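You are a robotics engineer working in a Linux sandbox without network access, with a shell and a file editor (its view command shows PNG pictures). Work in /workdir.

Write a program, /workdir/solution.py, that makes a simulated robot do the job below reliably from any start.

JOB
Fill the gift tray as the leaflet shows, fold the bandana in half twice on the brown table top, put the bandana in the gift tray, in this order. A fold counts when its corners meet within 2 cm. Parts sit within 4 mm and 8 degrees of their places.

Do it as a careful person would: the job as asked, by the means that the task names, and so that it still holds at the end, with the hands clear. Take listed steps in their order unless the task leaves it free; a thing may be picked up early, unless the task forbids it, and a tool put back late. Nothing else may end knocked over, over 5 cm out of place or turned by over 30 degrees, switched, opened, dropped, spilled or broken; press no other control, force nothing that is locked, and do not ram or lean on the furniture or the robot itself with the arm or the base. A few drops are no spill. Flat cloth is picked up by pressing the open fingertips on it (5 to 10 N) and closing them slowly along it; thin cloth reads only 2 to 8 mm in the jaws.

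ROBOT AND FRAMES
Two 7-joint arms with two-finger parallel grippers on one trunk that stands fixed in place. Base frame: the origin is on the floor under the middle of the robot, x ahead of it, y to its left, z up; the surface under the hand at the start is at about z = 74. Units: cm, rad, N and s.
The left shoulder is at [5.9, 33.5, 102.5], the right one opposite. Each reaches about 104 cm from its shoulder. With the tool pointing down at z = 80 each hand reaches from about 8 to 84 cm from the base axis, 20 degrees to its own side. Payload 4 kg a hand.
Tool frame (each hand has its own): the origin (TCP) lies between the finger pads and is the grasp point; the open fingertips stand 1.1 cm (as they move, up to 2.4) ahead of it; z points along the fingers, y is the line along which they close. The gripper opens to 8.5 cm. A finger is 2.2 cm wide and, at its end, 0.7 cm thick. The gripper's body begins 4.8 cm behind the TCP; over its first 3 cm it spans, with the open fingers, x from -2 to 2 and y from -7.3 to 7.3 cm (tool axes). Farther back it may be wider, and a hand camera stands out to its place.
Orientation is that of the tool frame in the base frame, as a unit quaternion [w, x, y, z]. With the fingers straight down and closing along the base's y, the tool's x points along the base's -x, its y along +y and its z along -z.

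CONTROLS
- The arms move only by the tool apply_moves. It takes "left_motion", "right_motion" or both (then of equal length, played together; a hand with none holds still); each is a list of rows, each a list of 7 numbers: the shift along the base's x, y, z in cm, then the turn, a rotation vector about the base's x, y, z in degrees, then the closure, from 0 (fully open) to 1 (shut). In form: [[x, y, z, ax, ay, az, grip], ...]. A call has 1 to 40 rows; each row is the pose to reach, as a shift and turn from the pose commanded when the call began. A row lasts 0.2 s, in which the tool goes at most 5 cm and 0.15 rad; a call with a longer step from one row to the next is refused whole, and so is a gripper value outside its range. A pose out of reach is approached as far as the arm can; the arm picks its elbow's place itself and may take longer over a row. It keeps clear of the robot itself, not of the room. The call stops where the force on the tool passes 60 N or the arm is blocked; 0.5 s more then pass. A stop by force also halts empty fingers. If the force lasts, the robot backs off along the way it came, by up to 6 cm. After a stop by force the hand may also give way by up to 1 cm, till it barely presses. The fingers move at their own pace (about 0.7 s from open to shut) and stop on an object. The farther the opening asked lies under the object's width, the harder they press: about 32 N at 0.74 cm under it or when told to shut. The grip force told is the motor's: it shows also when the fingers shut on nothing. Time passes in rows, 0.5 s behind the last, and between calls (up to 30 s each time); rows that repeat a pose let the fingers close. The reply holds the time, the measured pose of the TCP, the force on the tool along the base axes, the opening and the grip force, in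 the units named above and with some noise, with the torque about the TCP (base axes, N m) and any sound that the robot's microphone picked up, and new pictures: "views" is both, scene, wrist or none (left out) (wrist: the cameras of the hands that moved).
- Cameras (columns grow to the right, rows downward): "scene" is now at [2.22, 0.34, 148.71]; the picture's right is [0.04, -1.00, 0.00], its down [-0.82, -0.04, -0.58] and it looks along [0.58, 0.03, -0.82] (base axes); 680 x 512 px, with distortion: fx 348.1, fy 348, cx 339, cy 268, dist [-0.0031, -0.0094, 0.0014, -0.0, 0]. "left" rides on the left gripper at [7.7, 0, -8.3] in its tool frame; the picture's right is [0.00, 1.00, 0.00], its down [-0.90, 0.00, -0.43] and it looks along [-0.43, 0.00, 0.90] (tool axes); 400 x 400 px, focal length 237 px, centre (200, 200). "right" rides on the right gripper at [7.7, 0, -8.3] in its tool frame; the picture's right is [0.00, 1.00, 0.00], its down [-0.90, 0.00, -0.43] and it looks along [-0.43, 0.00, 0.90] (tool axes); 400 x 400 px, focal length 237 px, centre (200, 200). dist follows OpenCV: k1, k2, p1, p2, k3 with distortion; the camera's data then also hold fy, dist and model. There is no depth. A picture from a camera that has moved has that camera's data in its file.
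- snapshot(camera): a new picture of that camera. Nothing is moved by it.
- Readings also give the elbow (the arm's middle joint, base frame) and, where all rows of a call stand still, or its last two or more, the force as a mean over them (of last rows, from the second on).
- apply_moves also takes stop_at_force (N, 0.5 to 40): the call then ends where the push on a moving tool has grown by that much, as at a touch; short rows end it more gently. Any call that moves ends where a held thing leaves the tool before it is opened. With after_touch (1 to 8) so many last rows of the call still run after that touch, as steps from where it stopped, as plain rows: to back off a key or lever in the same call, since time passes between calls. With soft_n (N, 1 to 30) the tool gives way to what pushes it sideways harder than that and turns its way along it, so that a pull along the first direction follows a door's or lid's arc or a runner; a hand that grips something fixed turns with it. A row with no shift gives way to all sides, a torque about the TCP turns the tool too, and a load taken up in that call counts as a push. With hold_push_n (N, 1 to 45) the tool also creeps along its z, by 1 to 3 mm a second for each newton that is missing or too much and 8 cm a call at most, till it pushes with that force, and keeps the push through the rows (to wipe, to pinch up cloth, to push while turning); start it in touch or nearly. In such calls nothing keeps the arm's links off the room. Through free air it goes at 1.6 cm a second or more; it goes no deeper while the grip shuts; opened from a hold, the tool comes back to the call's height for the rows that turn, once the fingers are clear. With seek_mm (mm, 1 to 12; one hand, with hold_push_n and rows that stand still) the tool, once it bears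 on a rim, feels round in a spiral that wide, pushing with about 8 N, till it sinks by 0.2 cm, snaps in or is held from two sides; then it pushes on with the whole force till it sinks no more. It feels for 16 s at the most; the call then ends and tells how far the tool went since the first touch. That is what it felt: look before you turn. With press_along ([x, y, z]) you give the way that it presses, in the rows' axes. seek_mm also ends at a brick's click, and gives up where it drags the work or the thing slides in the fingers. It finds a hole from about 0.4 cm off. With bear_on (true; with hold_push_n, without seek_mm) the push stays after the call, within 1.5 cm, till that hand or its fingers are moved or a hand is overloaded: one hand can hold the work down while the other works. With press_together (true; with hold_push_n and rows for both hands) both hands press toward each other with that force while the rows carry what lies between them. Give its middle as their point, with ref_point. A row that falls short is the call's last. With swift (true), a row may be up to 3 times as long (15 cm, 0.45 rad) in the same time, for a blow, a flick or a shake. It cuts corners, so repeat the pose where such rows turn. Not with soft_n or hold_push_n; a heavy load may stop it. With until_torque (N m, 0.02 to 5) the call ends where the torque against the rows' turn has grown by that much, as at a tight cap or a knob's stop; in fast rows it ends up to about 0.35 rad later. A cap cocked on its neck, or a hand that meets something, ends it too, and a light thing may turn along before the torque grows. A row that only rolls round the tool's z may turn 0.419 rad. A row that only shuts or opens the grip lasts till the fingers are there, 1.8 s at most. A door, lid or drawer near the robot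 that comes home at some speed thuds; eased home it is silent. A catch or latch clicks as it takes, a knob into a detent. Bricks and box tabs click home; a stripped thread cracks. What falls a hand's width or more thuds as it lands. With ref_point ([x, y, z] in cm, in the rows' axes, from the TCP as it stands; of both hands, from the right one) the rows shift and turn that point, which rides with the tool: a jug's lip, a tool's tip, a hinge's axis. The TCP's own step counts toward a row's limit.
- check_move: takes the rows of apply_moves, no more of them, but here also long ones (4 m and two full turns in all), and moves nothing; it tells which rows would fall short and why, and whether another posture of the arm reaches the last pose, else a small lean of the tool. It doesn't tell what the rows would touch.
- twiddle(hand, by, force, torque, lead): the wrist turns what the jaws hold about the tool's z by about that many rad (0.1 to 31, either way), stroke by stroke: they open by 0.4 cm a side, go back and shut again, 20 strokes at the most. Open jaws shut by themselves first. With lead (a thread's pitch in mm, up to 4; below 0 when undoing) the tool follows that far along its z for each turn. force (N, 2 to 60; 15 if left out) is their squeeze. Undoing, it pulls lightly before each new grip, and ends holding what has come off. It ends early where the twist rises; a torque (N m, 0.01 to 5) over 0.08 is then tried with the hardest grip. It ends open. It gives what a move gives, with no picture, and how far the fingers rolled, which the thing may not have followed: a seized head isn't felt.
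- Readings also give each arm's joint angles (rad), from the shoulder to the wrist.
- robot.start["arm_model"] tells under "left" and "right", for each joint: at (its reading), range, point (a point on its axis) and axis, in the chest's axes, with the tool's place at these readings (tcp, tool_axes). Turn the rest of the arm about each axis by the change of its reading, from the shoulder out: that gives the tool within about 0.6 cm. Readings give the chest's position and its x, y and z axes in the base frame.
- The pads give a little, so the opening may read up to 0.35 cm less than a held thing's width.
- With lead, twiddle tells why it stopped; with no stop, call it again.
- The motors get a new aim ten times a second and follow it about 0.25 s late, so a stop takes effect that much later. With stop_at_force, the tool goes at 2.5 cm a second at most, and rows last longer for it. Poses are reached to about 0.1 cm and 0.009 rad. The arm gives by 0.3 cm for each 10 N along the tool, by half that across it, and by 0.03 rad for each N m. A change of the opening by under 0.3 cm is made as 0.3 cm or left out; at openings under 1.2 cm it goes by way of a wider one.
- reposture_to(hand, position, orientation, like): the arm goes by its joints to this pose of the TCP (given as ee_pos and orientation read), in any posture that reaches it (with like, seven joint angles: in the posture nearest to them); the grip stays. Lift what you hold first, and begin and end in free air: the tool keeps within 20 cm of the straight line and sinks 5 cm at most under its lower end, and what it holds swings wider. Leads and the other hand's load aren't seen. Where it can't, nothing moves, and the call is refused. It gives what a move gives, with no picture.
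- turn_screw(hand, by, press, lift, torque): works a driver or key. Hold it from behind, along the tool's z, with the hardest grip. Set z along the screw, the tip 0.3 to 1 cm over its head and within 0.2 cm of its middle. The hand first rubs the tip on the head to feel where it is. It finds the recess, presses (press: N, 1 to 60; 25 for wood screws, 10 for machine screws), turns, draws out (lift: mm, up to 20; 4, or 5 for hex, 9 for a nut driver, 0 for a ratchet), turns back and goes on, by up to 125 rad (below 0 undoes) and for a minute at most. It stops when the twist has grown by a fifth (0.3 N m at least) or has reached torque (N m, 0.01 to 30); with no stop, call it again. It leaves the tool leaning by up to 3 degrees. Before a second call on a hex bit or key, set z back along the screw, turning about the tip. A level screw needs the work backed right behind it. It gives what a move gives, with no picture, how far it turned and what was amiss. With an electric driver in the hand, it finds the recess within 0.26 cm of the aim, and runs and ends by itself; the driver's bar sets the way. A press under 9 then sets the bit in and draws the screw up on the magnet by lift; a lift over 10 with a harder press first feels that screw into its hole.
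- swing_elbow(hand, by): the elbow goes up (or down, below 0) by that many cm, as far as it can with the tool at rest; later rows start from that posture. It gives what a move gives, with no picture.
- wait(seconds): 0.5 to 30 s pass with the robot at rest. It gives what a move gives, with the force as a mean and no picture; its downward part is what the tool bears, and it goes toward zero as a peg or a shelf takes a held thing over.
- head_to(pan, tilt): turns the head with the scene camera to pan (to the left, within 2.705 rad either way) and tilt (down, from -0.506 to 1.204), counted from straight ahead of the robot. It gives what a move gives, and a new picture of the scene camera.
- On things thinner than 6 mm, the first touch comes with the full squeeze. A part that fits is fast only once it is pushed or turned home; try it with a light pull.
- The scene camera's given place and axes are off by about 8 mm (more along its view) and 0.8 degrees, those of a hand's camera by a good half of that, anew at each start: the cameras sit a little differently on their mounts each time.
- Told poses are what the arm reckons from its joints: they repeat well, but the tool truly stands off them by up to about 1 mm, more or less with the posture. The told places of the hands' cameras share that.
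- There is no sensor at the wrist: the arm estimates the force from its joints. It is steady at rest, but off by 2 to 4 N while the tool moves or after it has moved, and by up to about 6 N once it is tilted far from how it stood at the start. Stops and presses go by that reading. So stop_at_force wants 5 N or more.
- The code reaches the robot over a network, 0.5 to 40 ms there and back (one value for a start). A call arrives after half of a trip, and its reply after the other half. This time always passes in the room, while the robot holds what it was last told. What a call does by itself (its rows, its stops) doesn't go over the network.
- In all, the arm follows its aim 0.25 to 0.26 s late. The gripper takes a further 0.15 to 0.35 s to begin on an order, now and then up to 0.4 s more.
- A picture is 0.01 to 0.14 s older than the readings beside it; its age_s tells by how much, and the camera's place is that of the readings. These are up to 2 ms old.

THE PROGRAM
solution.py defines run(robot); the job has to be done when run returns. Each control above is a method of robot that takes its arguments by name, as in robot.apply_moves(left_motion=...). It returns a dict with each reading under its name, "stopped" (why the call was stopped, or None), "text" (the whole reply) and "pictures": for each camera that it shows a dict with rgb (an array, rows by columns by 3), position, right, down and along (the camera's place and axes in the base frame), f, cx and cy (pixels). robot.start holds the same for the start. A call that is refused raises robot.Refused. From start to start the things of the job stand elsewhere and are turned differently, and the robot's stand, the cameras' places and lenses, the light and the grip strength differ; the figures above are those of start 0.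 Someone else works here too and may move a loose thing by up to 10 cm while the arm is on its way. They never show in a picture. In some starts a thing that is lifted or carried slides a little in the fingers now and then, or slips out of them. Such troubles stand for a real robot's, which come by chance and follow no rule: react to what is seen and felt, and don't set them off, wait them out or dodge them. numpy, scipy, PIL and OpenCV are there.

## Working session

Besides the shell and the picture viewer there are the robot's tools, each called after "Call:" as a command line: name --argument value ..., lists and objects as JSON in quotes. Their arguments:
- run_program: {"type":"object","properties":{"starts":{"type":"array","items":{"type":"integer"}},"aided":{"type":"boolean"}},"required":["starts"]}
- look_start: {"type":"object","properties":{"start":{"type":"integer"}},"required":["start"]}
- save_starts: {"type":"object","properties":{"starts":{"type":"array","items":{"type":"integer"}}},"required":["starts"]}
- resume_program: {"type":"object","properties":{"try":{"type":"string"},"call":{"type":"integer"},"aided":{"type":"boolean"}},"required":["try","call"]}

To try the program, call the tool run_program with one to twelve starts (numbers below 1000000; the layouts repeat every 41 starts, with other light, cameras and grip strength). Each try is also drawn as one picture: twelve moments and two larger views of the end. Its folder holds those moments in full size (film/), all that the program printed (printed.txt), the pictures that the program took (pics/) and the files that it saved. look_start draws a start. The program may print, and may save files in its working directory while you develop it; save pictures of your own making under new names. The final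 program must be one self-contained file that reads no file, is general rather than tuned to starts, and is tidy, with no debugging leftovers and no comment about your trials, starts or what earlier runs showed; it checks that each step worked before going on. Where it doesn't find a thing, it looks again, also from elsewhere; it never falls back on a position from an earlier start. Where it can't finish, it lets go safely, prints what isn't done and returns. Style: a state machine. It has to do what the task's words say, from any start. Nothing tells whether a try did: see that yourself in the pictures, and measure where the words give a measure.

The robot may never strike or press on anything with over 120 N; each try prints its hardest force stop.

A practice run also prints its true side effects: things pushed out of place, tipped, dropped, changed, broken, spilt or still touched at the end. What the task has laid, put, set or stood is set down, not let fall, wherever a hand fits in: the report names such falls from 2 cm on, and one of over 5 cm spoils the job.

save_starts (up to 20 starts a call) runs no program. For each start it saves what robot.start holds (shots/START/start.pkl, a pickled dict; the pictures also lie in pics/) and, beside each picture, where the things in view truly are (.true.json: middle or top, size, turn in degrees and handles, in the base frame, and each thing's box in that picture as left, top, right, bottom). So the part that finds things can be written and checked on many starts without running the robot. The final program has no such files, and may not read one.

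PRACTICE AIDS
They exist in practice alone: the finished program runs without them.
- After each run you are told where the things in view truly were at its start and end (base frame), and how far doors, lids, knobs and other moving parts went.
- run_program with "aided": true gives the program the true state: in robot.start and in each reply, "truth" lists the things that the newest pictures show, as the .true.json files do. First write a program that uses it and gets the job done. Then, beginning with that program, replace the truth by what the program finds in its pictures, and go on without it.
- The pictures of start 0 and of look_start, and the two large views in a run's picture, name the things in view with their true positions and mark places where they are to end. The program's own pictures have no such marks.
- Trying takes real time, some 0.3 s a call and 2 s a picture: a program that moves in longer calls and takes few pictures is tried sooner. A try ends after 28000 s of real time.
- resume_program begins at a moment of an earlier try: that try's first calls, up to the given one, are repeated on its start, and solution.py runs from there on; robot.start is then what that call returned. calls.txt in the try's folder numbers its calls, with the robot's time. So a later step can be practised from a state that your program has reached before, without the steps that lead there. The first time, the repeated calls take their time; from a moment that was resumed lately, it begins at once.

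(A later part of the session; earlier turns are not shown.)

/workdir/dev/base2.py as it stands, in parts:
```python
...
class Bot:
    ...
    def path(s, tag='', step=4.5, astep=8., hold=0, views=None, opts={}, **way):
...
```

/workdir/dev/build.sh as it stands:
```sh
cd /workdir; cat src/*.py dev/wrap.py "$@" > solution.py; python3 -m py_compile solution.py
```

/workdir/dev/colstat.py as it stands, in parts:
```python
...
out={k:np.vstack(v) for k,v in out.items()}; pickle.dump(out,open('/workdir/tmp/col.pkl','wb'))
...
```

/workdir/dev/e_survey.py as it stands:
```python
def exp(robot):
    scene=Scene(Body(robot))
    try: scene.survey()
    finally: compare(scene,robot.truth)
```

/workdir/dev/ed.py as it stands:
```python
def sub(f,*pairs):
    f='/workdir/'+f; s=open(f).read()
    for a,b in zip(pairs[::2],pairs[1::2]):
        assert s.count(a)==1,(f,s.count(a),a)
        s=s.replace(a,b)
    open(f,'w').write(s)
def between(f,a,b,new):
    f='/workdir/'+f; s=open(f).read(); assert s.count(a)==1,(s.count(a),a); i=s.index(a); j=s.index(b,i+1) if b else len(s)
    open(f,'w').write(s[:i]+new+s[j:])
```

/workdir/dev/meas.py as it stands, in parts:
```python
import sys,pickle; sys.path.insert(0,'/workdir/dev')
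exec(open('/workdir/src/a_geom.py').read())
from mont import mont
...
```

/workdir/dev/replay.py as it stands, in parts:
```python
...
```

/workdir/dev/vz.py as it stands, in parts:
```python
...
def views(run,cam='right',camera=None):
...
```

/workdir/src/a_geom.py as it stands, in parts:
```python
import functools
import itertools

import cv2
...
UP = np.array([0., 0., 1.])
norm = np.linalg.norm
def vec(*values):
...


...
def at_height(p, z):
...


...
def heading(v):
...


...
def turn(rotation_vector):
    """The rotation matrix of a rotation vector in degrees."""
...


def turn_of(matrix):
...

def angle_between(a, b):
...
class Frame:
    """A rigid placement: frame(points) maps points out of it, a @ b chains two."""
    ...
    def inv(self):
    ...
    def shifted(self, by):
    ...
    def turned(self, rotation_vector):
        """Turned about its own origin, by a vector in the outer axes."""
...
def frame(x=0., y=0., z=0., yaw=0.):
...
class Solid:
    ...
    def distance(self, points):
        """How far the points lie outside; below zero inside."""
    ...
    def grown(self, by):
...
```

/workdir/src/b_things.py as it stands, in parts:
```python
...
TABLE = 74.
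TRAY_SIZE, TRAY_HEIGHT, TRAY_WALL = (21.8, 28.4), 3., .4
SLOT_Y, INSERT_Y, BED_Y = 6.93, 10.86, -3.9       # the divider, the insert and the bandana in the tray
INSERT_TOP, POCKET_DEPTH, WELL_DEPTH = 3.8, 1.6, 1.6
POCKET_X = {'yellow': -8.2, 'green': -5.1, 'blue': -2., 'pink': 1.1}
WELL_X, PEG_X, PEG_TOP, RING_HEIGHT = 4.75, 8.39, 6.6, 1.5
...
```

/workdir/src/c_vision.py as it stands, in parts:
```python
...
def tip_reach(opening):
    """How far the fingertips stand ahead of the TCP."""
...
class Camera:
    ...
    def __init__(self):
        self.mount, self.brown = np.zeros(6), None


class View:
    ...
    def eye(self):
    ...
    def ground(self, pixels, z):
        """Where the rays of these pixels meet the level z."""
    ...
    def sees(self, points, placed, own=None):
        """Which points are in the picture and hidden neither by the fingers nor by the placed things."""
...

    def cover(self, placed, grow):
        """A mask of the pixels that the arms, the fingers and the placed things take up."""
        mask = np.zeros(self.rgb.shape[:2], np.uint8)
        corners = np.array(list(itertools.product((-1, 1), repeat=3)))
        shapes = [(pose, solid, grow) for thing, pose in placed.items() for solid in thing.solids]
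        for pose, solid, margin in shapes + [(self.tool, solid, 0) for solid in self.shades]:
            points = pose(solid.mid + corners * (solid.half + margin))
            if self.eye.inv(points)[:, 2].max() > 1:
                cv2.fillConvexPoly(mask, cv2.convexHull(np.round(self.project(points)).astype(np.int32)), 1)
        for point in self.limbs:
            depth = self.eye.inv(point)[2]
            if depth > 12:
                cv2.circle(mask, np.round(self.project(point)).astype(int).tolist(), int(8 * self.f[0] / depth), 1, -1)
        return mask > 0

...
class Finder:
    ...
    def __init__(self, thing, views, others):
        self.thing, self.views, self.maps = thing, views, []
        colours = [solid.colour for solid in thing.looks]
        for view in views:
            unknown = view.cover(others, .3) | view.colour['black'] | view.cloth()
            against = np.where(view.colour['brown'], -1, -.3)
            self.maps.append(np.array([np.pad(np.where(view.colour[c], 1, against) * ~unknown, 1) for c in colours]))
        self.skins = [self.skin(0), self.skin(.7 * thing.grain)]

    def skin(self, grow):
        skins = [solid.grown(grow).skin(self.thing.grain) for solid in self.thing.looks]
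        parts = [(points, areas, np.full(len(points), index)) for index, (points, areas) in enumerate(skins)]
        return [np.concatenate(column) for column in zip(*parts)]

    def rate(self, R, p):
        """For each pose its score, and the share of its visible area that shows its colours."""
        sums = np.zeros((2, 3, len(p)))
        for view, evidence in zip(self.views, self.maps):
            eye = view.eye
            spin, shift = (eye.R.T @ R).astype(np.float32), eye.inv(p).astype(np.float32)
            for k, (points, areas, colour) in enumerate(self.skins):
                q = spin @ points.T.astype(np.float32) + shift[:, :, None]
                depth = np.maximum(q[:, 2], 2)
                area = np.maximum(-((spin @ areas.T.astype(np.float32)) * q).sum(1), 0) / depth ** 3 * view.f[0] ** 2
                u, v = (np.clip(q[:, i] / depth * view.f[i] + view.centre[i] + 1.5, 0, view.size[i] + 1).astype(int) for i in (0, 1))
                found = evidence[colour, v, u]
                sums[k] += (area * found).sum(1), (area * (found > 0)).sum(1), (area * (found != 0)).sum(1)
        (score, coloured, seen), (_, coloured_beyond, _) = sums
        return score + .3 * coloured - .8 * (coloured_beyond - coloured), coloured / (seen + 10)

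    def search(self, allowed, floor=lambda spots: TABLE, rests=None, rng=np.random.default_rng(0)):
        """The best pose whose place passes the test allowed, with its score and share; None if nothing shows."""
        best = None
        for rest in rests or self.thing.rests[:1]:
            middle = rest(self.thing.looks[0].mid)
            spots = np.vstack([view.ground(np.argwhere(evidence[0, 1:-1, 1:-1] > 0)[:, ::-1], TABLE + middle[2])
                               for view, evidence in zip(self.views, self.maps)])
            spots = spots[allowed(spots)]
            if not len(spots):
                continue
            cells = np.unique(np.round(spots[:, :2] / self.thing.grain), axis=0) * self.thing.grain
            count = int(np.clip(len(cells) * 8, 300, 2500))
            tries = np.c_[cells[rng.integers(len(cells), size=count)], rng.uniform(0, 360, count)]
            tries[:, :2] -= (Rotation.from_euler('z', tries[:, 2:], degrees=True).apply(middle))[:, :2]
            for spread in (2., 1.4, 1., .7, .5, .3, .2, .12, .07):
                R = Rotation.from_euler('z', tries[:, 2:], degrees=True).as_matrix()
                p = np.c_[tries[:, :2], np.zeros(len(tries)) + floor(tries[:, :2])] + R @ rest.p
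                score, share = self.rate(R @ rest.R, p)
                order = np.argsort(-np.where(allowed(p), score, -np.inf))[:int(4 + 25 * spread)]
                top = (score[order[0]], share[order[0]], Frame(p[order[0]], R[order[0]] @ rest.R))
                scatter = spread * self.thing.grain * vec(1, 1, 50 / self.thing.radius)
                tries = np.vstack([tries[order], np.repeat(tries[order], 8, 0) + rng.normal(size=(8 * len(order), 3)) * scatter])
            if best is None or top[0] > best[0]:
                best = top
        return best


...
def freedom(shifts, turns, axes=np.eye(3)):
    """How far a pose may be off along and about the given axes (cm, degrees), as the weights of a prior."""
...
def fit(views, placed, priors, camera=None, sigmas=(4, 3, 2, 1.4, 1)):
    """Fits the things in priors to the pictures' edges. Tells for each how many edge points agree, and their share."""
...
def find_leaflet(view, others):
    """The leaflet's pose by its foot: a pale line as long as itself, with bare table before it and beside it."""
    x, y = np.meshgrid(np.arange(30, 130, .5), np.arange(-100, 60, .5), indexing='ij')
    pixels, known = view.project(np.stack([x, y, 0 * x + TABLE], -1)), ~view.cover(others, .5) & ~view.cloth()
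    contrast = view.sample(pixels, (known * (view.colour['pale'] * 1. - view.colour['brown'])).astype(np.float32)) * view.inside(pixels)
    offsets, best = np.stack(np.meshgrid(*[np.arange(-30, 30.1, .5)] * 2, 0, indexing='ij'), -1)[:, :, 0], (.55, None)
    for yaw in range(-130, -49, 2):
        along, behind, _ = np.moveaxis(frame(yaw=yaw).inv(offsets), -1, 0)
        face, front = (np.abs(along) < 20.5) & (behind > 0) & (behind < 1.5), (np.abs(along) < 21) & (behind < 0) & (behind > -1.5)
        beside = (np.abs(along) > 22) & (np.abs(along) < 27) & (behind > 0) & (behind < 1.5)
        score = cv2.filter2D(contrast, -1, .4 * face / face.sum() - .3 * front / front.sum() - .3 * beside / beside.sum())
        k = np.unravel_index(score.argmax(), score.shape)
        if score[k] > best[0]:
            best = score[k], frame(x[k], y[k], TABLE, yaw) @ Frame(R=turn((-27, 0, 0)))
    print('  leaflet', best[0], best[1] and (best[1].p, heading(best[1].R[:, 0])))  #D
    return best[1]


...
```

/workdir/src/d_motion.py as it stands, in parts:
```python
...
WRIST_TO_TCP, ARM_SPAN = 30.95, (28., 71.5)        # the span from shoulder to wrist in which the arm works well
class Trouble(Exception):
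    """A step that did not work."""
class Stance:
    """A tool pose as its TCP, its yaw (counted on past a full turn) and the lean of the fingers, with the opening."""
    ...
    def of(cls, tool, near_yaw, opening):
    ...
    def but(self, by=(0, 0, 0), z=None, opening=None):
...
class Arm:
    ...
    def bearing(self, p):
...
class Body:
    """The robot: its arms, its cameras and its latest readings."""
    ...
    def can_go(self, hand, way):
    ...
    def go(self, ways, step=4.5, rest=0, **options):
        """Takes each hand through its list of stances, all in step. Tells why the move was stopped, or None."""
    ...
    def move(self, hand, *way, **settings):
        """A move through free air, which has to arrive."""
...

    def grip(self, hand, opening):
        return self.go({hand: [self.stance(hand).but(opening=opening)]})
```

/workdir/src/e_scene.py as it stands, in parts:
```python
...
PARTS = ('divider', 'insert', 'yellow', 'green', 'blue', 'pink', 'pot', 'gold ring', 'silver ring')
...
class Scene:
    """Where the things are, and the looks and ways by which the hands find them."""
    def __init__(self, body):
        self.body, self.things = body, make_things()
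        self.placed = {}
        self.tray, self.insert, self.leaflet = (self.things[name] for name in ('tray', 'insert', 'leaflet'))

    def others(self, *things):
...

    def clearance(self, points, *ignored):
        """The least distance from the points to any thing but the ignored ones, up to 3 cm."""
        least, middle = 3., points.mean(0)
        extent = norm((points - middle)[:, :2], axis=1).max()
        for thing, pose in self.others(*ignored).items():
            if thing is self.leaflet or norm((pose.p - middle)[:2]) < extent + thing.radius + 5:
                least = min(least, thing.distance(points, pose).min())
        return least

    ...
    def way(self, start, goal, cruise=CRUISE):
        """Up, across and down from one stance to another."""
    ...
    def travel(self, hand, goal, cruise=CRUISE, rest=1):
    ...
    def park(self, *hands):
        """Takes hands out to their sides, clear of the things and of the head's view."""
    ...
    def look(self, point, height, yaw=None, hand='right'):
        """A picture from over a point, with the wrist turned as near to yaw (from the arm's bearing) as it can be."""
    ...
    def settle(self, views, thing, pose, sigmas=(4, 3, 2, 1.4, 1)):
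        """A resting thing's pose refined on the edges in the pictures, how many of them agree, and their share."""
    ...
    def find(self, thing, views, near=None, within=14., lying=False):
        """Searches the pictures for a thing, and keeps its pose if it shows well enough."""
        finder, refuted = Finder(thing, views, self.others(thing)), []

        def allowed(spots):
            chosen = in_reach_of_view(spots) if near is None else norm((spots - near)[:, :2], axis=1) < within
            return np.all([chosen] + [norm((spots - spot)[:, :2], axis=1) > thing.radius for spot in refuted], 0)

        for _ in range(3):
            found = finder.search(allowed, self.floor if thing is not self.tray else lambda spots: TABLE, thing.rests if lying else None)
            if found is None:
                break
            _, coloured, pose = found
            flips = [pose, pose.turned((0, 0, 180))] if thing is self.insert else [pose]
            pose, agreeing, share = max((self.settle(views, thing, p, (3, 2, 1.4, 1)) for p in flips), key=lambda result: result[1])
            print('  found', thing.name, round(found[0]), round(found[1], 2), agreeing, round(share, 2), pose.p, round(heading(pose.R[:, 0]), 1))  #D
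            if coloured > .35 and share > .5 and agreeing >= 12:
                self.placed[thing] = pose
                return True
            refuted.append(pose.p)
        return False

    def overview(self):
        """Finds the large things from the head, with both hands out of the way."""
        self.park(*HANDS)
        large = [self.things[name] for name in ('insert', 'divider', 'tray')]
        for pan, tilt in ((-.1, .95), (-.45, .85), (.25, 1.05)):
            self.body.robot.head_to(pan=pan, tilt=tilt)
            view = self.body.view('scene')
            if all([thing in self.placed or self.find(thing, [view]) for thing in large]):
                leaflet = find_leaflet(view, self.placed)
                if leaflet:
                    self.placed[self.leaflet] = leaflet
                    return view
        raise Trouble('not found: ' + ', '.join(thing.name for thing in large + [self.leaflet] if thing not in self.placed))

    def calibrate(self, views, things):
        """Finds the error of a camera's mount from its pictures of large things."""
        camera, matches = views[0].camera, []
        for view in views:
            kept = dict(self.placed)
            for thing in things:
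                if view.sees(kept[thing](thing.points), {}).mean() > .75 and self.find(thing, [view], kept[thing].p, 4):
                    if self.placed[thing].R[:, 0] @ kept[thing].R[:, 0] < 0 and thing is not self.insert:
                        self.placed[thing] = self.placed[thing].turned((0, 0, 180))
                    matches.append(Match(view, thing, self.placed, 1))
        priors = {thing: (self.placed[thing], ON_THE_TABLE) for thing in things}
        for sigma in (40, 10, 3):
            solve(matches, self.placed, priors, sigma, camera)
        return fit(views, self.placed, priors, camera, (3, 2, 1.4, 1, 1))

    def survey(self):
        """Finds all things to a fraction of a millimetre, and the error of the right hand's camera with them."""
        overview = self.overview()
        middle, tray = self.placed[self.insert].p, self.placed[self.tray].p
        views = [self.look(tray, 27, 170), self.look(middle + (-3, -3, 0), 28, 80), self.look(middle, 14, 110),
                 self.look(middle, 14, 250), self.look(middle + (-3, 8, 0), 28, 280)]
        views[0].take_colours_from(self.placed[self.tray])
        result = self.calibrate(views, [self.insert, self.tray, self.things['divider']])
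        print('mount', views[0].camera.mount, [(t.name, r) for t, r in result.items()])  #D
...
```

View /workdir/tmp/m.png

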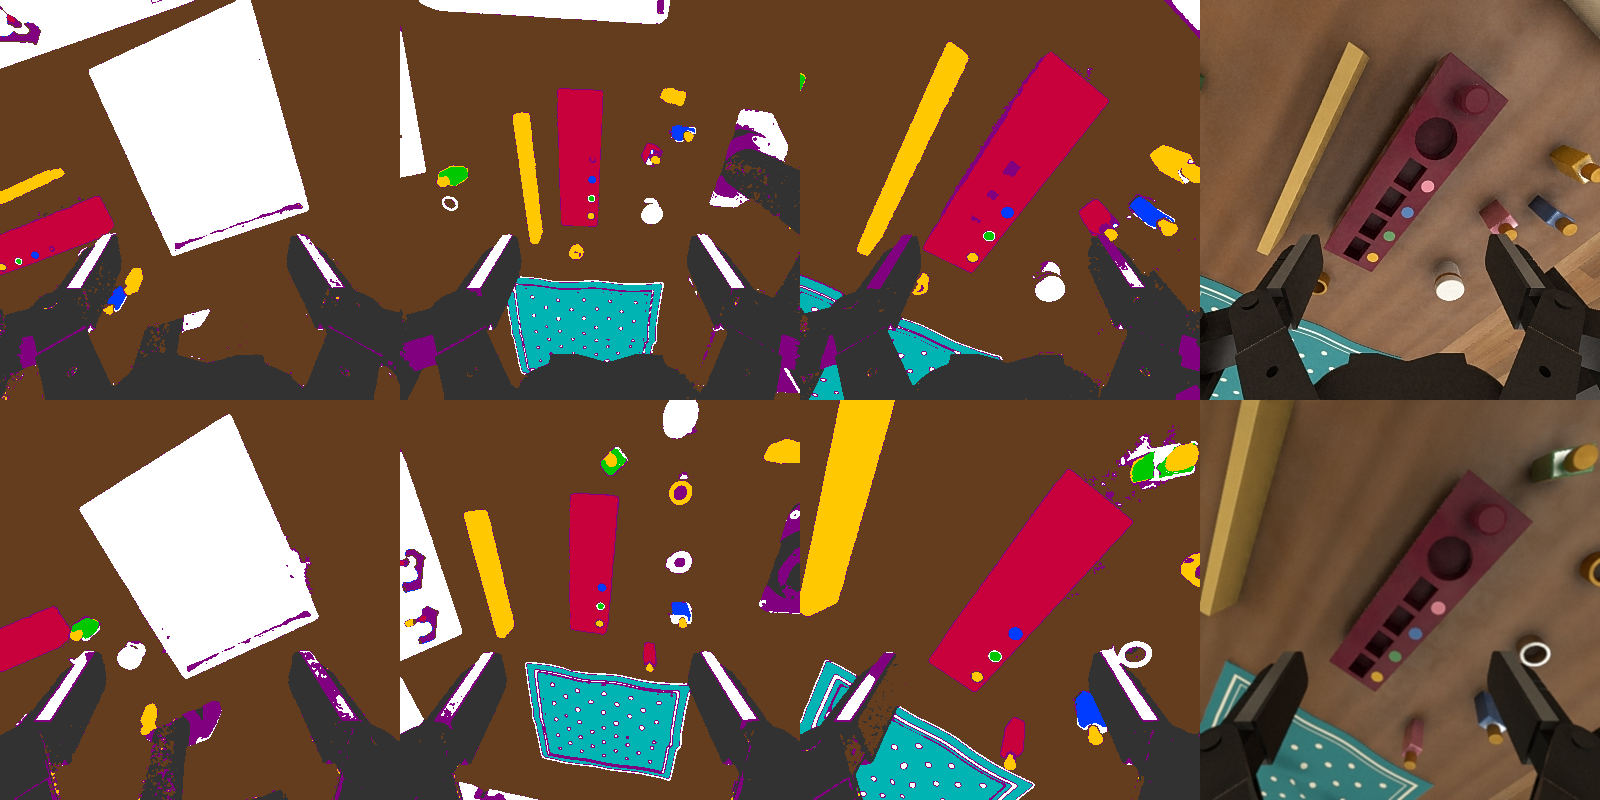

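```bash
cd /workdir; python3 - <<'E'
import sys; sys.path.insert(0,'dev')
from ed import *
between('src/c_vision.py',"    def skin(self, grow)","    def rate",'''    def skin(self, grow):
        skins = [solid.grown(grow).skin(self.thing.grain) for solid in self.thing.looks]
        parts = [(points, areas, np.full(len(points), index)) for index, (points, areas) in enumerate(skins)]
        points, areas, colour = (np.concatenate(column) for column in zip(*parts))
        scatter = np.random.default_rng(0).uniform(-.4, .4, points.shape) * self.thing.grain
        return points + np.cross(scatter, areas / norm(areas, axis=1, keepdims=True)), areas, colour

''')
sub('src/c_vision.py','''(_, coloured_beyond, _) = sums
        return score + .3 * coloured - .8 * (coloured_beyond - coloured), coloured / (seen + 10)''','''(_, coloured_wide, seen_wide) = sums
        spill = np.clip((coloured_wide - coloured) / np.maximum(seen_wide - seen, .15 * seen + 1), 0, 1)
        return score + .3 * coloured - 1.2 * spill * coloured, coloured / (seen + 10)''',
"self.mount, self.brown = np.zeros(6), None","self.mount, self.calibrated, self.brown = np.zeros(6), False, None")
sub('src/e_scene.py',"coloured > .35 and share > .5 and","coloured > .35 and share > (.7 if views[0].camera.calibrated and thing is not self.tray else .5) and",
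"        return fit(views, self.placed, priors, camera","        camera.calibrated = True\n        return fit(views, self.placed, priors, camera",
"self.settle(views, thing, p, (3, 2, 1.4, 1))","self.settle(views, thing, p)")
E
sh dev/build.sh dev/e_survey.py; time python3 dev/replay.py 012_start7 012_start14 012_start21 | grep 'tray\|silver\|ribs' | cut -c1-150
```

```text
  found tray 5846 0.96 136 0.78 [ 71.83 -42.69  74.  ] -87.4
  found tray 46277 0.99 65 0.7 [ 71.99 -43.63  74.  ] -87.0
mount [-0.2   0.39 -0.43 -0.09 -0.14  0.14] [('insert', (np.int64(1647), np.float64(0.9797739440809042))), ('tray', (np.int64(276), np.float64(0.89902
ribs 10.657499
  found silver ring 200 0.73 32 0.33 [36.28 -6.57 74.  ] 55.9
  found silver ring 128 0.91 39 0.67 [ 90.01 -44.39  74.  ] 39.5
  found silver ring 96 0.77 25 0.25 [ 36.08 -19.26  74.  ] 30.2
  err tray [ 0.02 -0.03] -0.1
  found tray 7846 0.99 145 0.83 [ 72.71 -54.49  74.  ] -89.8
  found tray 40574 0.99 80 0.78 [ 70.12 -53.7   74.  ] 89.7
mount [ 0.06 -0.14  0.77  0.24  0.17  0.05] [('insert', (np.int64(1493), np.float64(0.927905531385954))), ('tray', (np.int64(212), np.float64(0.890756
ribs 0.12826319
  found silver ring 126 0.92 41 0.48 [100.02 -30.98  74.  ] -14.8
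  found silver ring 123 0.92 30 0.47 [100.18 -34.25  74.  ] 50.2
  found silver ring 133 0.61 22 0.28 [47.85 -8.43 74.  ] 4.3
  err tray [-0.13  0.11] -0.2
  found tray 6343 1.0 125 0.72 [ 63.54 -56.87  74.  ] 161.4
  found tray 41109 1.0 107 0.75 [ 61.03 -56.16  74.  ] -19.0
mount [ 0.35 -0.37 -0.64 -0.31 -0.14 -0.1 ] [('insert', (np.int64(1633), np.float64(0.968564650059312))), ('tray', (np.int64(296), np.float64(0.927899
ribs 0.0312775
  found silver ring 212 0.87 41 0.52 [ 87.51 -28.56  74.  ] 56.1
  found silver ring 193 0.87 76 0.59 [ 84.86 -41.31  74.  ] 11.3
  found silver ring 223 0.92 71 0.7 [ 83.71 -49.75  74.  ] 86.3
  err tray [0.06 0.02] 0.0
real	0m19.451s
user	0m19.332s
sys	0m0.618s
```

```bash
cd /workdir; python3 - <<'E'
import sys; sys.path.insert(0,'dev')
from ed import *
between('src/c_vision.py',"            spots = np.vstack([view.ground","            tries[:, :2] -=",'''            spots, chances = self.spots(TABLE + middle[2])
            chances = chances * allowed(spots)
            if not chances.any():
                continue
            count = int(np.clip(np.count_nonzero(chances), 400, 2500))
            tries = np.c_[spots[rng.choice(len(spots), count, p=chances / chances.sum()), :2], rng.uniform(0, 360, count)]
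''')
sub('src/c_vision.py','''    def search(self''','''    def spots(self, z):
        """Where the pixels of the thing's colour lie at the level z; those in a blob of about its size count most."""
        spots, chances = [], []
        for view, evidence in zip(self.views, self.maps):
            _, labels, blobs, _ = cv2.connectedComponentsWithStats((evidence[0, 1:-1, 1:-1] > 0).astype(np.uint8))
            v, u = np.nonzero(labels)
            spots.append(view.ground(np.c_[u, v], z))
            area = blobs[labels[v, u], cv2.CC_STAT_AREA] * (norm(spots[-1] - view.eye.p, axis=1) / view.f[0]) ** 2
            ratio = area / (4 * self.thing.looks[0].half[0] * self.thing.looks[0].half[1])
            chances.append(np.minimum(3 * ratio, 1) / np.maximum(ratio / 3, 1) ** 2)
        return np.vstack(spots), np.concatenate(chances)

    def search(self''',"unknown = view.cover(others, .3)","unknown = view.cover(others)",
"def cover(self, placed, grow):","def cover(self, placed):","shapes = [(pose, solid, grow) for","shapes = [(pose, solid, 3 if thing.name == 'leaflet' else .3) for","view.cover(others, .5)","view.cover(others)")
E
sh dev/build.sh dev/e_survey.py; time python3 dev/replay.py 012_start7 012_start14 012_start21 | grep 'silver' | cut -c1-150
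```

```text
  found silver ring 159 0.69 33 0.34 [36.34 -6.58 74.  ] 90.2
  found silver ring 129 0.81 26 0.25 [ 36.09 -19.26  74.  ] 15.7
  found silver ring 93 0.51 28 0.27 [39.34 -6.6  74.  ] 106.8
  found silver ring 92 0.83 28 0.64 [ 56.06 -44.3   74.  ] -29.7
  found silver ring 98 0.87 25 0.76 [ 56.35 -64.09  74.  ] 74.9
  err silver ring [ -4.11 -42.98] 
  found silver ring 126 0.78 16 0.2 [54.28 -6.17 74.  ] 122.3
  found silver ring 952 0.9 204 1.0 [ 51.73 -24.62  74.  ] -130.5
  err silver ring [0.04 0.09] 
real	0m19.676s
user	0m19.067s
sys	0m1.170s
```

```bash
cd /workdir; python3 - <<'E'
import sys; sys.path.insert(0,'dev')
from ed import *
sub('src/c_vision.py',"_, labels, blobs, _ = cv2","_, labels, blobs, centres = cv2",
"            spots.append(view.ground(np.c_[u, v], z))\n","            inward = rng.uniform(size=(len(u), 1)) ** .3\n            spots.append(view.ground(np.c_[u, v] * (1 - inward) + centres[labels[v, u]] * inward, z))\n",
"def spots(self, z):","def spots(self, z, rng):","self.spots(TABLE + middle[2])","self.spots(TABLE + middle[2], rng)",
"Where the pixels of the thing's colour lie at the level z; those in a blob","Places at the level z within the blobs of the thing's colour; those in a blob")
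sub('src/e_scene.py',"share > (.7 if","share > (.78 if")
E
sh dev/build.sh dev/e_survey.py; time python3 dev/replay.py 012_start7 012_start14 012_start21 | grep 'silver\|err' | cut -c1-150 | tr '\n' ';'
```

```text
  found silver ring 271 0.88 102 1.0 [87.  -4.9 74. ] -179.4;  err insert [-0.04  0.03] 0.5;  err divider [-0.03  0.05] 0.3;  err tray [ 0.02 -0.03] -0.1;  err green [-0.09  0.07] 2.0;  err blue [-0.01 -0.04] -0.5;  err pink [-0.02  0.03] -0.7;  err yellow [-0.07  0.02] 1.2;  err pot [-0.04  0.08] ;  err gold ring [-0.08  0.04] ;  err silver ring [-0.12  0.01] ;  found silver ring 1188 0.94 172 1.0 [ 60.34 -21.03  74.01] 54.0;  err insert [-0.08  0.04] -0.1;  err divider [-0.08  0.06] 0.3;  err tray [-0.13  0.11] -0.2;  err green [-0.05  0.05] 0.9;  err blue [-0.16  0.09] -0.9;  err pink [-0.16  0.13] 0.9;  err pot [-0.13  0.08] ;  err gold ring [-0.1   0.05] ;  err silver ring [-0.14  0.07] ;  found silver ring 1081 0.95 204 1.0 [ 51.73 -24.61  74.  ] 78.1;  err insert [0.06 0.05] -0.0;  err divider [0.09 0.18] 0.1;  err tray [0.06 0.02] 0.0;  err green [0.   0.09] 1.1;  err blue [0.08 0.06] -0.2;  err pink [0.06 0.08] -0.2;  err yellow [0.03 0.08] 0.0;  err pot [0.03 0.03] ;  err gold ring [0.05 0.06] ;  err silver ring [0.04 0.09] ;
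real	0m30.069s
user	0m28.758s
sys	0m1.867s
```

```bash
cd /workdir; python3 - <<'E'
import sys; sys.path.insert(0,'dev')
from ed import *
sub('src/a_geom.py',"import functools\n","import functools\nimport heapq\n")
sub('src/e_scene.py',"        self.placed = {}\n","        self.placed, self.hosts = {}, {}            # each thing's pose, and for a seated part what it sits in\n",
'''    def clearance(''','''    def put(self, thing, pose):
        """Notes a thing's new pose; what sits in it goes along."""
        if thing in self.placed:
            change = pose @ self.placed[thing].inv
            for rider in [rider for rider, host in self.hosts.items() if host is thing]:
                self.put(rider, change @ self.placed[rider])
        self.placed[thing] = pose

    def riders(self, thing):
        direct = [rider for rider, host in self.hosts.items() if host is thing]
        return direct + [further for rider in direct for further in self.riders(rider)]

    def clearance(''',
"                self.placed[thing] = pose\n                return True","                self.put(thing, pose)\n                return True",
'''    def overview(self):''','''    def confirm(self, thing, view):
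        """Whether the picture shows a thing where it is thought to be; if so, its pose is refined."""
        pose, agreeing, share = self.settle([view], thing, self.placed[thing])
        print('  confirm', thing.name, agreeing, round(share, 2), pose.p - self.placed[thing].p)  #D
        if agreeing < 15 or share < (.55 if thing is self.tray else .68):
            return False
        self.put(thing, pose)
        return True

    def update(self, view):
        """Checks the loose parts that lie in plain view; one that has been moved is sought, or else forgotten."""
        for thing in [self.things[name] for name in PARTS]:
            if thing in self.placed and thing not in self.hosts:
                points = self.placed[thing](thing.points)
                if norm(points.mean(0) - view.eye.p) < 32 and view.sees(points, self.others(thing)).mean() > .7:
                    if not self.confirm(thing, view) and not self.find(thing, [view], self.placed[thing].p):
                        print('! lost', thing.name)  #D
                        del self.placed[thing]

    def locate(self, thing, near=None):
        """Looks for a thing from place after place: first where it was, then all over the table."""
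        middle = (self.placed[self.leaflet].p + self.home) / 2
        places = [] if near is None else [(near, 17, None), (near, 24, 130)]
        places += [(middle + (dx, dy, 0), 26, yaw) for dx, dy, yaw in ((-16, 0, 100), (6, 8, 260), (-16, -22, 230), (-14, 22, 120))]
        views = []
        for point, height, yaw in places:
            views.append(self.look(at_height(point, TABLE), height, yaw))
            if self.find(thing, views[-2:]):
                return
        raise Trouble(f'the {thing.name} is nowhere to be seen')

    def overview(self):''',
"        views = [self.look(tray, 27","        self.home = middle\n        views = [self.look(tray, 27")
sub('src/d_motion.py','''    def grip(self''','''    def home_in(self, hand, goal):
        """Brings the tool onto a stance more exactly than one move does."""
        for _ in range(3):
            self.move(hand, goal, step=1.5, rest=1)
            tool = self.tool(hand)
            print('  home', tool.p - goal.p, turn_of(tool.R @ goal.tool.R.T))  #D
            if norm((tool.p - goal.p)[:2]) < .025 and norm(turn_of(tool.R @ goal.tool.R.T)) < .25:
                return

    def grip(self''')
E
cat > src/f_parts.py <<'E'


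# ---------------------------------------------------------------- handling the parts

PAD_DEPTH = .9                                      # a part is held this far behind the fingertips
SLACK, RELEASE = 1.6, 1.1                           # how much wider than a part the fingers open to take and to leave it


class Seat:
    """Where a part belongs: its host, its pose there, how deep it goes in and how far above the floor it is let go."""

    def __init__(self, host, pose, depth, early=0.):
        self.host, self.pose, self.depth, self.early = host, pose, depth, early


SEATS = {
    'divider': Seat('tray', frame(0, SLOT_Y, TRAY_WALL), TRAY_HEIGHT - TRAY_WALL),
    'insert': Seat('tray', frame(0, INSERT_Y, TRAY_WALL), 3.6, early=1.1),   # no finger fits beside it
    **{name: Seat('insert', frame(x, 0, INSERT_TOP - POCKET_DEPTH), POCKET_DEPTH) for name, x in POCKET_X.items()},
    'pot': Seat('insert', frame(WELL_X, 0, INSERT_TOP - WELL_DEPTH), WELL_DEPTH),
    'gold ring': Seat('insert', frame(PEG_X, 0, INSERT_TOP), PEG_TOP - INSERT_TOP),
    'silver ring': Seat('insert', frame(PEG_X, 0, INSERT_TOP + RING_HEIGHT), PEG_TOP - INSERT_TOP - RING_HEIGHT)}

# Where a part may be gripped: the point between the pads, the line they close along, the width, and a cost.
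ALONG, ACROSS = vec(1, 0, 0), vec(0, 1, 0)
GRIPS = {
    'divider': [((x, 0, z), ACROSS, 1.2, abs(x - 2.5) / 3 + z - 1.9) for x in (2.5, 0, -3, 6) for z in (1.9, 2.6)],
    'insert': [((x, 0, z), side * ACROSS, 5.6, abs(x) / 3 + 3.65 - z) for x in (0, 2, -2, 4, -4) for z in (3.65, 2.5) for side in (1, -1)],
    **dict.fromkeys(POCKET_X, [((0, 0, 2.85), ACROSS, 1.6, 0), ((0, 0, 3.15), ACROSS, 1.6, .5),
                               ((0, 0, 2), ACROSS, 1.6, 1), ((0, 0, 2.4), ALONG, 2.4, 1.5)]),
    'pot': [((0, 0, 2.75), ACROSS, 3.2, 0), ((0, 0, 3.05), ACROSS, 3.2, .7), ((0, 0, 1.9), ACROSS, 3.2, 1)],
    **dict.fromkeys(('gold ring', 'silver ring'), [((0, 0, 1.15), ACROSS, 2.6, 0), ((0, 0, 1.45), ACROSS, 2.6, .8),
                                                   ((0, 0, 1.7), ACROSS, 2.6, 2)])}


class Plan:
    """How a part is taken and where it goes: the tool in the part's frame at either end, and the spins of the part."""

    def __init__(self, thing, width, hold, taking, spin, goal):
        self.thing, self.width, self.hold, self.taking, self.spin, self.goal = thing, width, hold, taking, spin, goal
        self.slack = SLACK + angle_between(hold.R[:, 1], taking.R[:, 1]) / 25


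class Handler:
    """Picks and places rigid parts with the right hand."""

    def __init__(self, body, scene):
        self.body, self.scene, self.arm = body, scene, body.arms['right']
        self.plan = self.grip = None                # grip: the held part in the tool frame

    # ---- planning

    def strain(self, tool):
        """How awkward a tool pose is for the arm."""
        lean, span = angle_between(tool.R[:, 2], -UP), max(self.arm.span(tool), self.arm.span(tool.shifted(7 * UP)))
        if lean > 52 or span > ARM_SPAN[1] or self.arm.span(tool) < ARM_SPAN[0]:
            return np.inf
        twist = (heading(-tool.R[:, 0]) - self.arm.bearing(tool.p)) % 360 - 180
        return (lean / 18) ** 2 + (twist / 140) ** 4 + max(span - 68, 0) / 3

    def crowding(self, thing, pose, tool, openings):
        """How near the hand comes to the table and to other things as it goes in and out."""
        fingers, rest = (np.vstack(group) for group in zip(*map(hand_points, openings)))
        points = tool(np.vstack([fingers, rest]))
        swept = np.vstack([points, points + 2 * UP, points + 4.5 * UP, points - 2.5 * tool.R[:, 2], points - 5 * tool.R[:, 2]])
        room = min(self.scene.clearance(swept, thing), thing.distance(tool(rest), pose).min())
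        return np.inf if min(room, points[:, 2].min() - TABLE) < .12 else .25 / room

    def holds(self, thing):
        for point, closing, width, cost in GRIPS[thing.name]:
            for angle in (0, 10, -10, 20, -20, 30, -30, 45, -45, 60, -60, 90, -90, 120, -120, 135, -135, 180):
                fingers = turn(closing * angle) @ -UP
                axes = np.c_[np.cross(closing, fingers), closing, fingers]
                yield cost, Frame(point + fingers * (PAD_DEPTH - tip_reach(width)), axes), width

    def devise(self, thing, goals):
        """The easiest plan that takes a part to one of the goals (pose, cost); None if there is none."""
        pose, queue, order = self.scene.placed[thing], [], itertools.count()
        for cost, hold, width in self.holds(thing):
            pivot = Frame((0, 0, tip_reach(width) - PAD_DEPTH))
            takings = [(hold @ pivot.turned((skew, 0, 0)) @ pivot.inv, 2 * bool(skew) + abs(skew) / 8) for skew in (0, 12, -12, 22, -22, 32, -32)]
            places = sorted(((c + 1.5 * self.strain(goal @ hold), goal) for goal, c in goals), key=lambda entry: entry[0])
            if places[0][0] < np.inf:
                picks = sorted(((c + self.strain(pose @ frame(yaw=spin) @ taking), spin, taking) for spin in thing.spins
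                                for taking, c in takings), key=lambda entry: entry[0])
                heapq.heappush(queue, (cost + picks[0][0] + places[0][0], next(order), (cost, hold, width, picks, places)))
        tried = 0
        while queue and queue[0][0] < np.inf and tried < 60:
            total, _, entry = heapq.heappop(queue)
            if isinstance(entry, Plan):
                tried += 1
                if self.body.can_go('right', self.way_of(entry)):
                    print('  plan', thing.name, round(total, 1), entry.hold.p, 'lean', *[s.lean for s in self.stances(entry)], 'yaw', *[round(s.yaw) for s in self.stances(entry)])  #D
                    return entry
                continue
            cost, hold, width, picks, places = entry
            places = [(c + self.crowding(thing, goal, goal @ hold, (width, width + RELEASE)), goal) for c, goal in places[:16] if c < np.inf]
            for c, spin, taking in picks[:16] if min(c for c, _ in places) < np.inf else []:
                plans = [(d, Plan(thing, width, hold, taking, spin, goal)) for d, goal in places if c + d < np.inf]
                if plans:
                    c += self.crowding(thing, pose, pose @ frame(yaw=spin) @ taking, (width, width + plans[0][1].slack))
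                for d, plan in plans:
                    take, leave = self.stances(plan)
                    heapq.heappush(queue, (cost + c + d + abs(take.yaw - leave.yaw) / 400, next(order), plan))
        return None

    def stances(self, plan):
        taken = self.scene.placed[plan.thing] @ frame(yaw=plan.spin)
        return self.arm.stance(taken @ plan.taking, plan.width + plan.slack), self.arm.stance(plan.goal @ plan.hold, 0)

    def way_of(self, plan):
        take, leave = self.stances(plan)
        before = take.but(by=-7 * take.tool.R[:, 2])
        return self.scene.way(self.body.stance('right'), before) + [take] + self.scene.way(take, leave)

    def seat_goals(self, thing):
        seat = SEATS[thing.name]
        pose = (self.scene.placed[self.scene.things[seat.host]] @ seat.pose).shifted(seat.early * UP)
        return [(pose @ frame(yaw=spin), 0) for spin in thing.spins]

    # ---- doing

    def take(self, plan):
        """Looks at the part once more from close by, and grips and lifts it. False if it had been moved."""
        body, scene, thing = self.body, self.scene, plan.thing
        take, expected = self.stances(plan)[0], scene.placed[thing]
        scene.travel('right', take.but(by=-7 * take.tool.R[:, 2]))
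        view = body.view('right')
        scene.update(view)
        if thing not in scene.placed or not scene.confirm(thing, view):
            scene.placed.pop(thing, None)
            return False
        pose = scene.placed[thing]
        if norm(pose.p - expected.p) > .7 or norm(turn_of(pose.R @ expected.R.T)) > 8:
            return False
        take = Stance.of((pose @ frame(yaw=plan.spin) @ plan.taking), take.yaw, take.opening)
        body.move('right', take.but(by=-4 * take.tool.R[:, 2]))
        if body.go({'right': [take]}, step=.5, rest=1, stop_at_force=7):
            body.move('right', take.but(by=-7 * take.tool.R[:, 2]))
            return False
        tool, pose = body.tool('right'), pose @ frame(yaw=plan.spin)
        body.grip('right', 0)
        print('  take', tool.p - take.p, 'width', body.width('right'))  #D
        if abs(body.width('right') - plan.width + .1) > .35:
            self.let_go(plan.width + plan.slack)
            return False
        squared = tool @ plan.taking.inv @ plan.hold
        self.plan, self.grip = plan, Frame((squared.inv(pose.p) * (1, 0, 1)), plan.hold.R.T)
        del scene.placed[thing]
        body.move('right', body.stance('right').but(by=1.5 * UP), step=.75)
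        return True

    def let_go(self, opening):
        body = self.body
        body.grip('right', opening)
        stance = body.stance('right')
        self.grip = None
        body.move('right', stance.but(by=2.5 * UP), stance.but(by=7 * UP), step=2, rest=1)

    def measure(self, views, host):
        """Fits the held part and its host in the same pictures, so that the camera's errors drop out."""
        scene, thing, tool = self.scene, self.plan.thing, views[-1].tool
        if self.body.width('right') < self.plan.width - .5:
            raise Trouble(f'the {thing.name} has slipped from the fingers')
        placed = {**scene.placed, thing: tool @ self.grip}
        held = fit(views[-1:], placed, {thing: (placed[thing], freedom((.3, .06, .08), (.4, 1, .5), tool.R))})[thing]
        grip, self.grip = self.grip, tool.inv @ placed[thing]
        seen = fit(views[-1:], placed, {host: (placed[host], freedom((.3, .3, .05), (.1, .1, 2)))}, sigmas=(3, 2, 1.4, 1))[host]
        print('  held', held[0], round(held[1], 2), self.grip.p - grip.p, turn_of(self.grip.R @ grip.R.T), 'host', seen[0], round(seen[1], 2),  #D
              placed[host].p - scene.placed[host].p, turn_of(placed[host].R @ scene.placed[host].R.T))  #D
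        scene.put(host, placed[host])

    def seat(self):
        """Carries the held part to its seat and sets it in."""
        body, scene, plan = self.body, self.scene, self.plan
        thing, seat = plan.thing, SEATS[plan.thing.name]
        host = scene.things[seat.host]
        local = scene.placed[host].inv @ plan.goal
        yaw = self.arm.stance(plan.goal @ plan.hold, 0).yaw
        entry = seat.depth - seat.early

        def above(height):
            return Stance.of((scene.placed[host] @ local @ self.grip.inv).shifted(height * UP), yaw, 0)

        scene.travel('right', above(entry + (4 if seat.host == 'insert' else 9)))
        self.measure([body.view('right')], host)
        body.move('right', above(entry + 1), step=2, rest=1)
        self.measure([body.view('right')], host)
        body.home_in('right', above(entry + .4))
        stopped = body.go({'right': [above(entry - .5)]}, step=.15, stop_at_force=6) or \
            body.go({'right': [above(0 if seat.early else -.5)]}, step=.25, stop_at_force=6)
        print('! seat', thing.name, body.tool('right').p - above(0).p, stopped, body.reading['right_force'])  #D
        if body.tool('right').p[2] - above(0).p[2] > entry - .5:
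            self.measure([body.view('right')], host)
            print('! off', body.tool('right').p - above(0).p)  #D
            body.go({'right': [body.stance('right')] * 3}, hold_push_n=10, seek_mm=3)
            print('! seek', body.tool('right').p - above(0).p, body.reading['text'][-300:])  #D
        scene.placed[thing] = (scene.placed[host] @ local).shifted(-seat.early * UP)
        scene.hosts[thing] = host
        self.let_go(plan.width + RELEASE)
        view = body.view('right')
        scene.confirm(host, view)
        return scene.confirm(thing, view)
E
cat > dev/e_parts.py <<'E'
def exp(robot):
    body=Body(robot); scene=Scene(body); H=Handler(body,scene)
    scene.survey()
    for name in PARTS:
        thing=scene.things[name]
        for k in range(3):
            if thing not in scene.placed: scene.locate(thing)
            t0=time.time(); plan=H.devise(thing,H.seat_goals(thing)); print('  devise',round(time.time()-t0,1))
            if plan is None: print('! no plan',name); return
            if H.take(plan): break
        else: print('! no take',name); return
        ok=H.seat()
        if not ok: print('! not seated',name)
    scene.park('right')
E
sh dev/build.sh dev/e_parts.py; timeout 300 python3 dev/replay.py 012_start21 | tail -12
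```

```text
  File "/workdir/solution.py", line 680, in go
    stopped = self.send({hand: rows[hand][:n] for hand in ways}, options)
  File "/workdir/solution.py", line 695, in send
    self.reading = self.robot.apply_moves(**motions, **options)
                   ~~~~~~~~~~~~~~~~~~~~~~^^^^^^^^^^^^^^^^^^^^^^
  File "/workdir/solution.py", line 1153, in call
    rep=getattr(s.r,name)(**kw); s.keep(name,kw,rep); s.n+=1
  File "/workdir/dev/replay.py", line 15, in call
    if s.i>=len(s.L): raise Done()
                      ^^^^^^^^^^^^
Done
```

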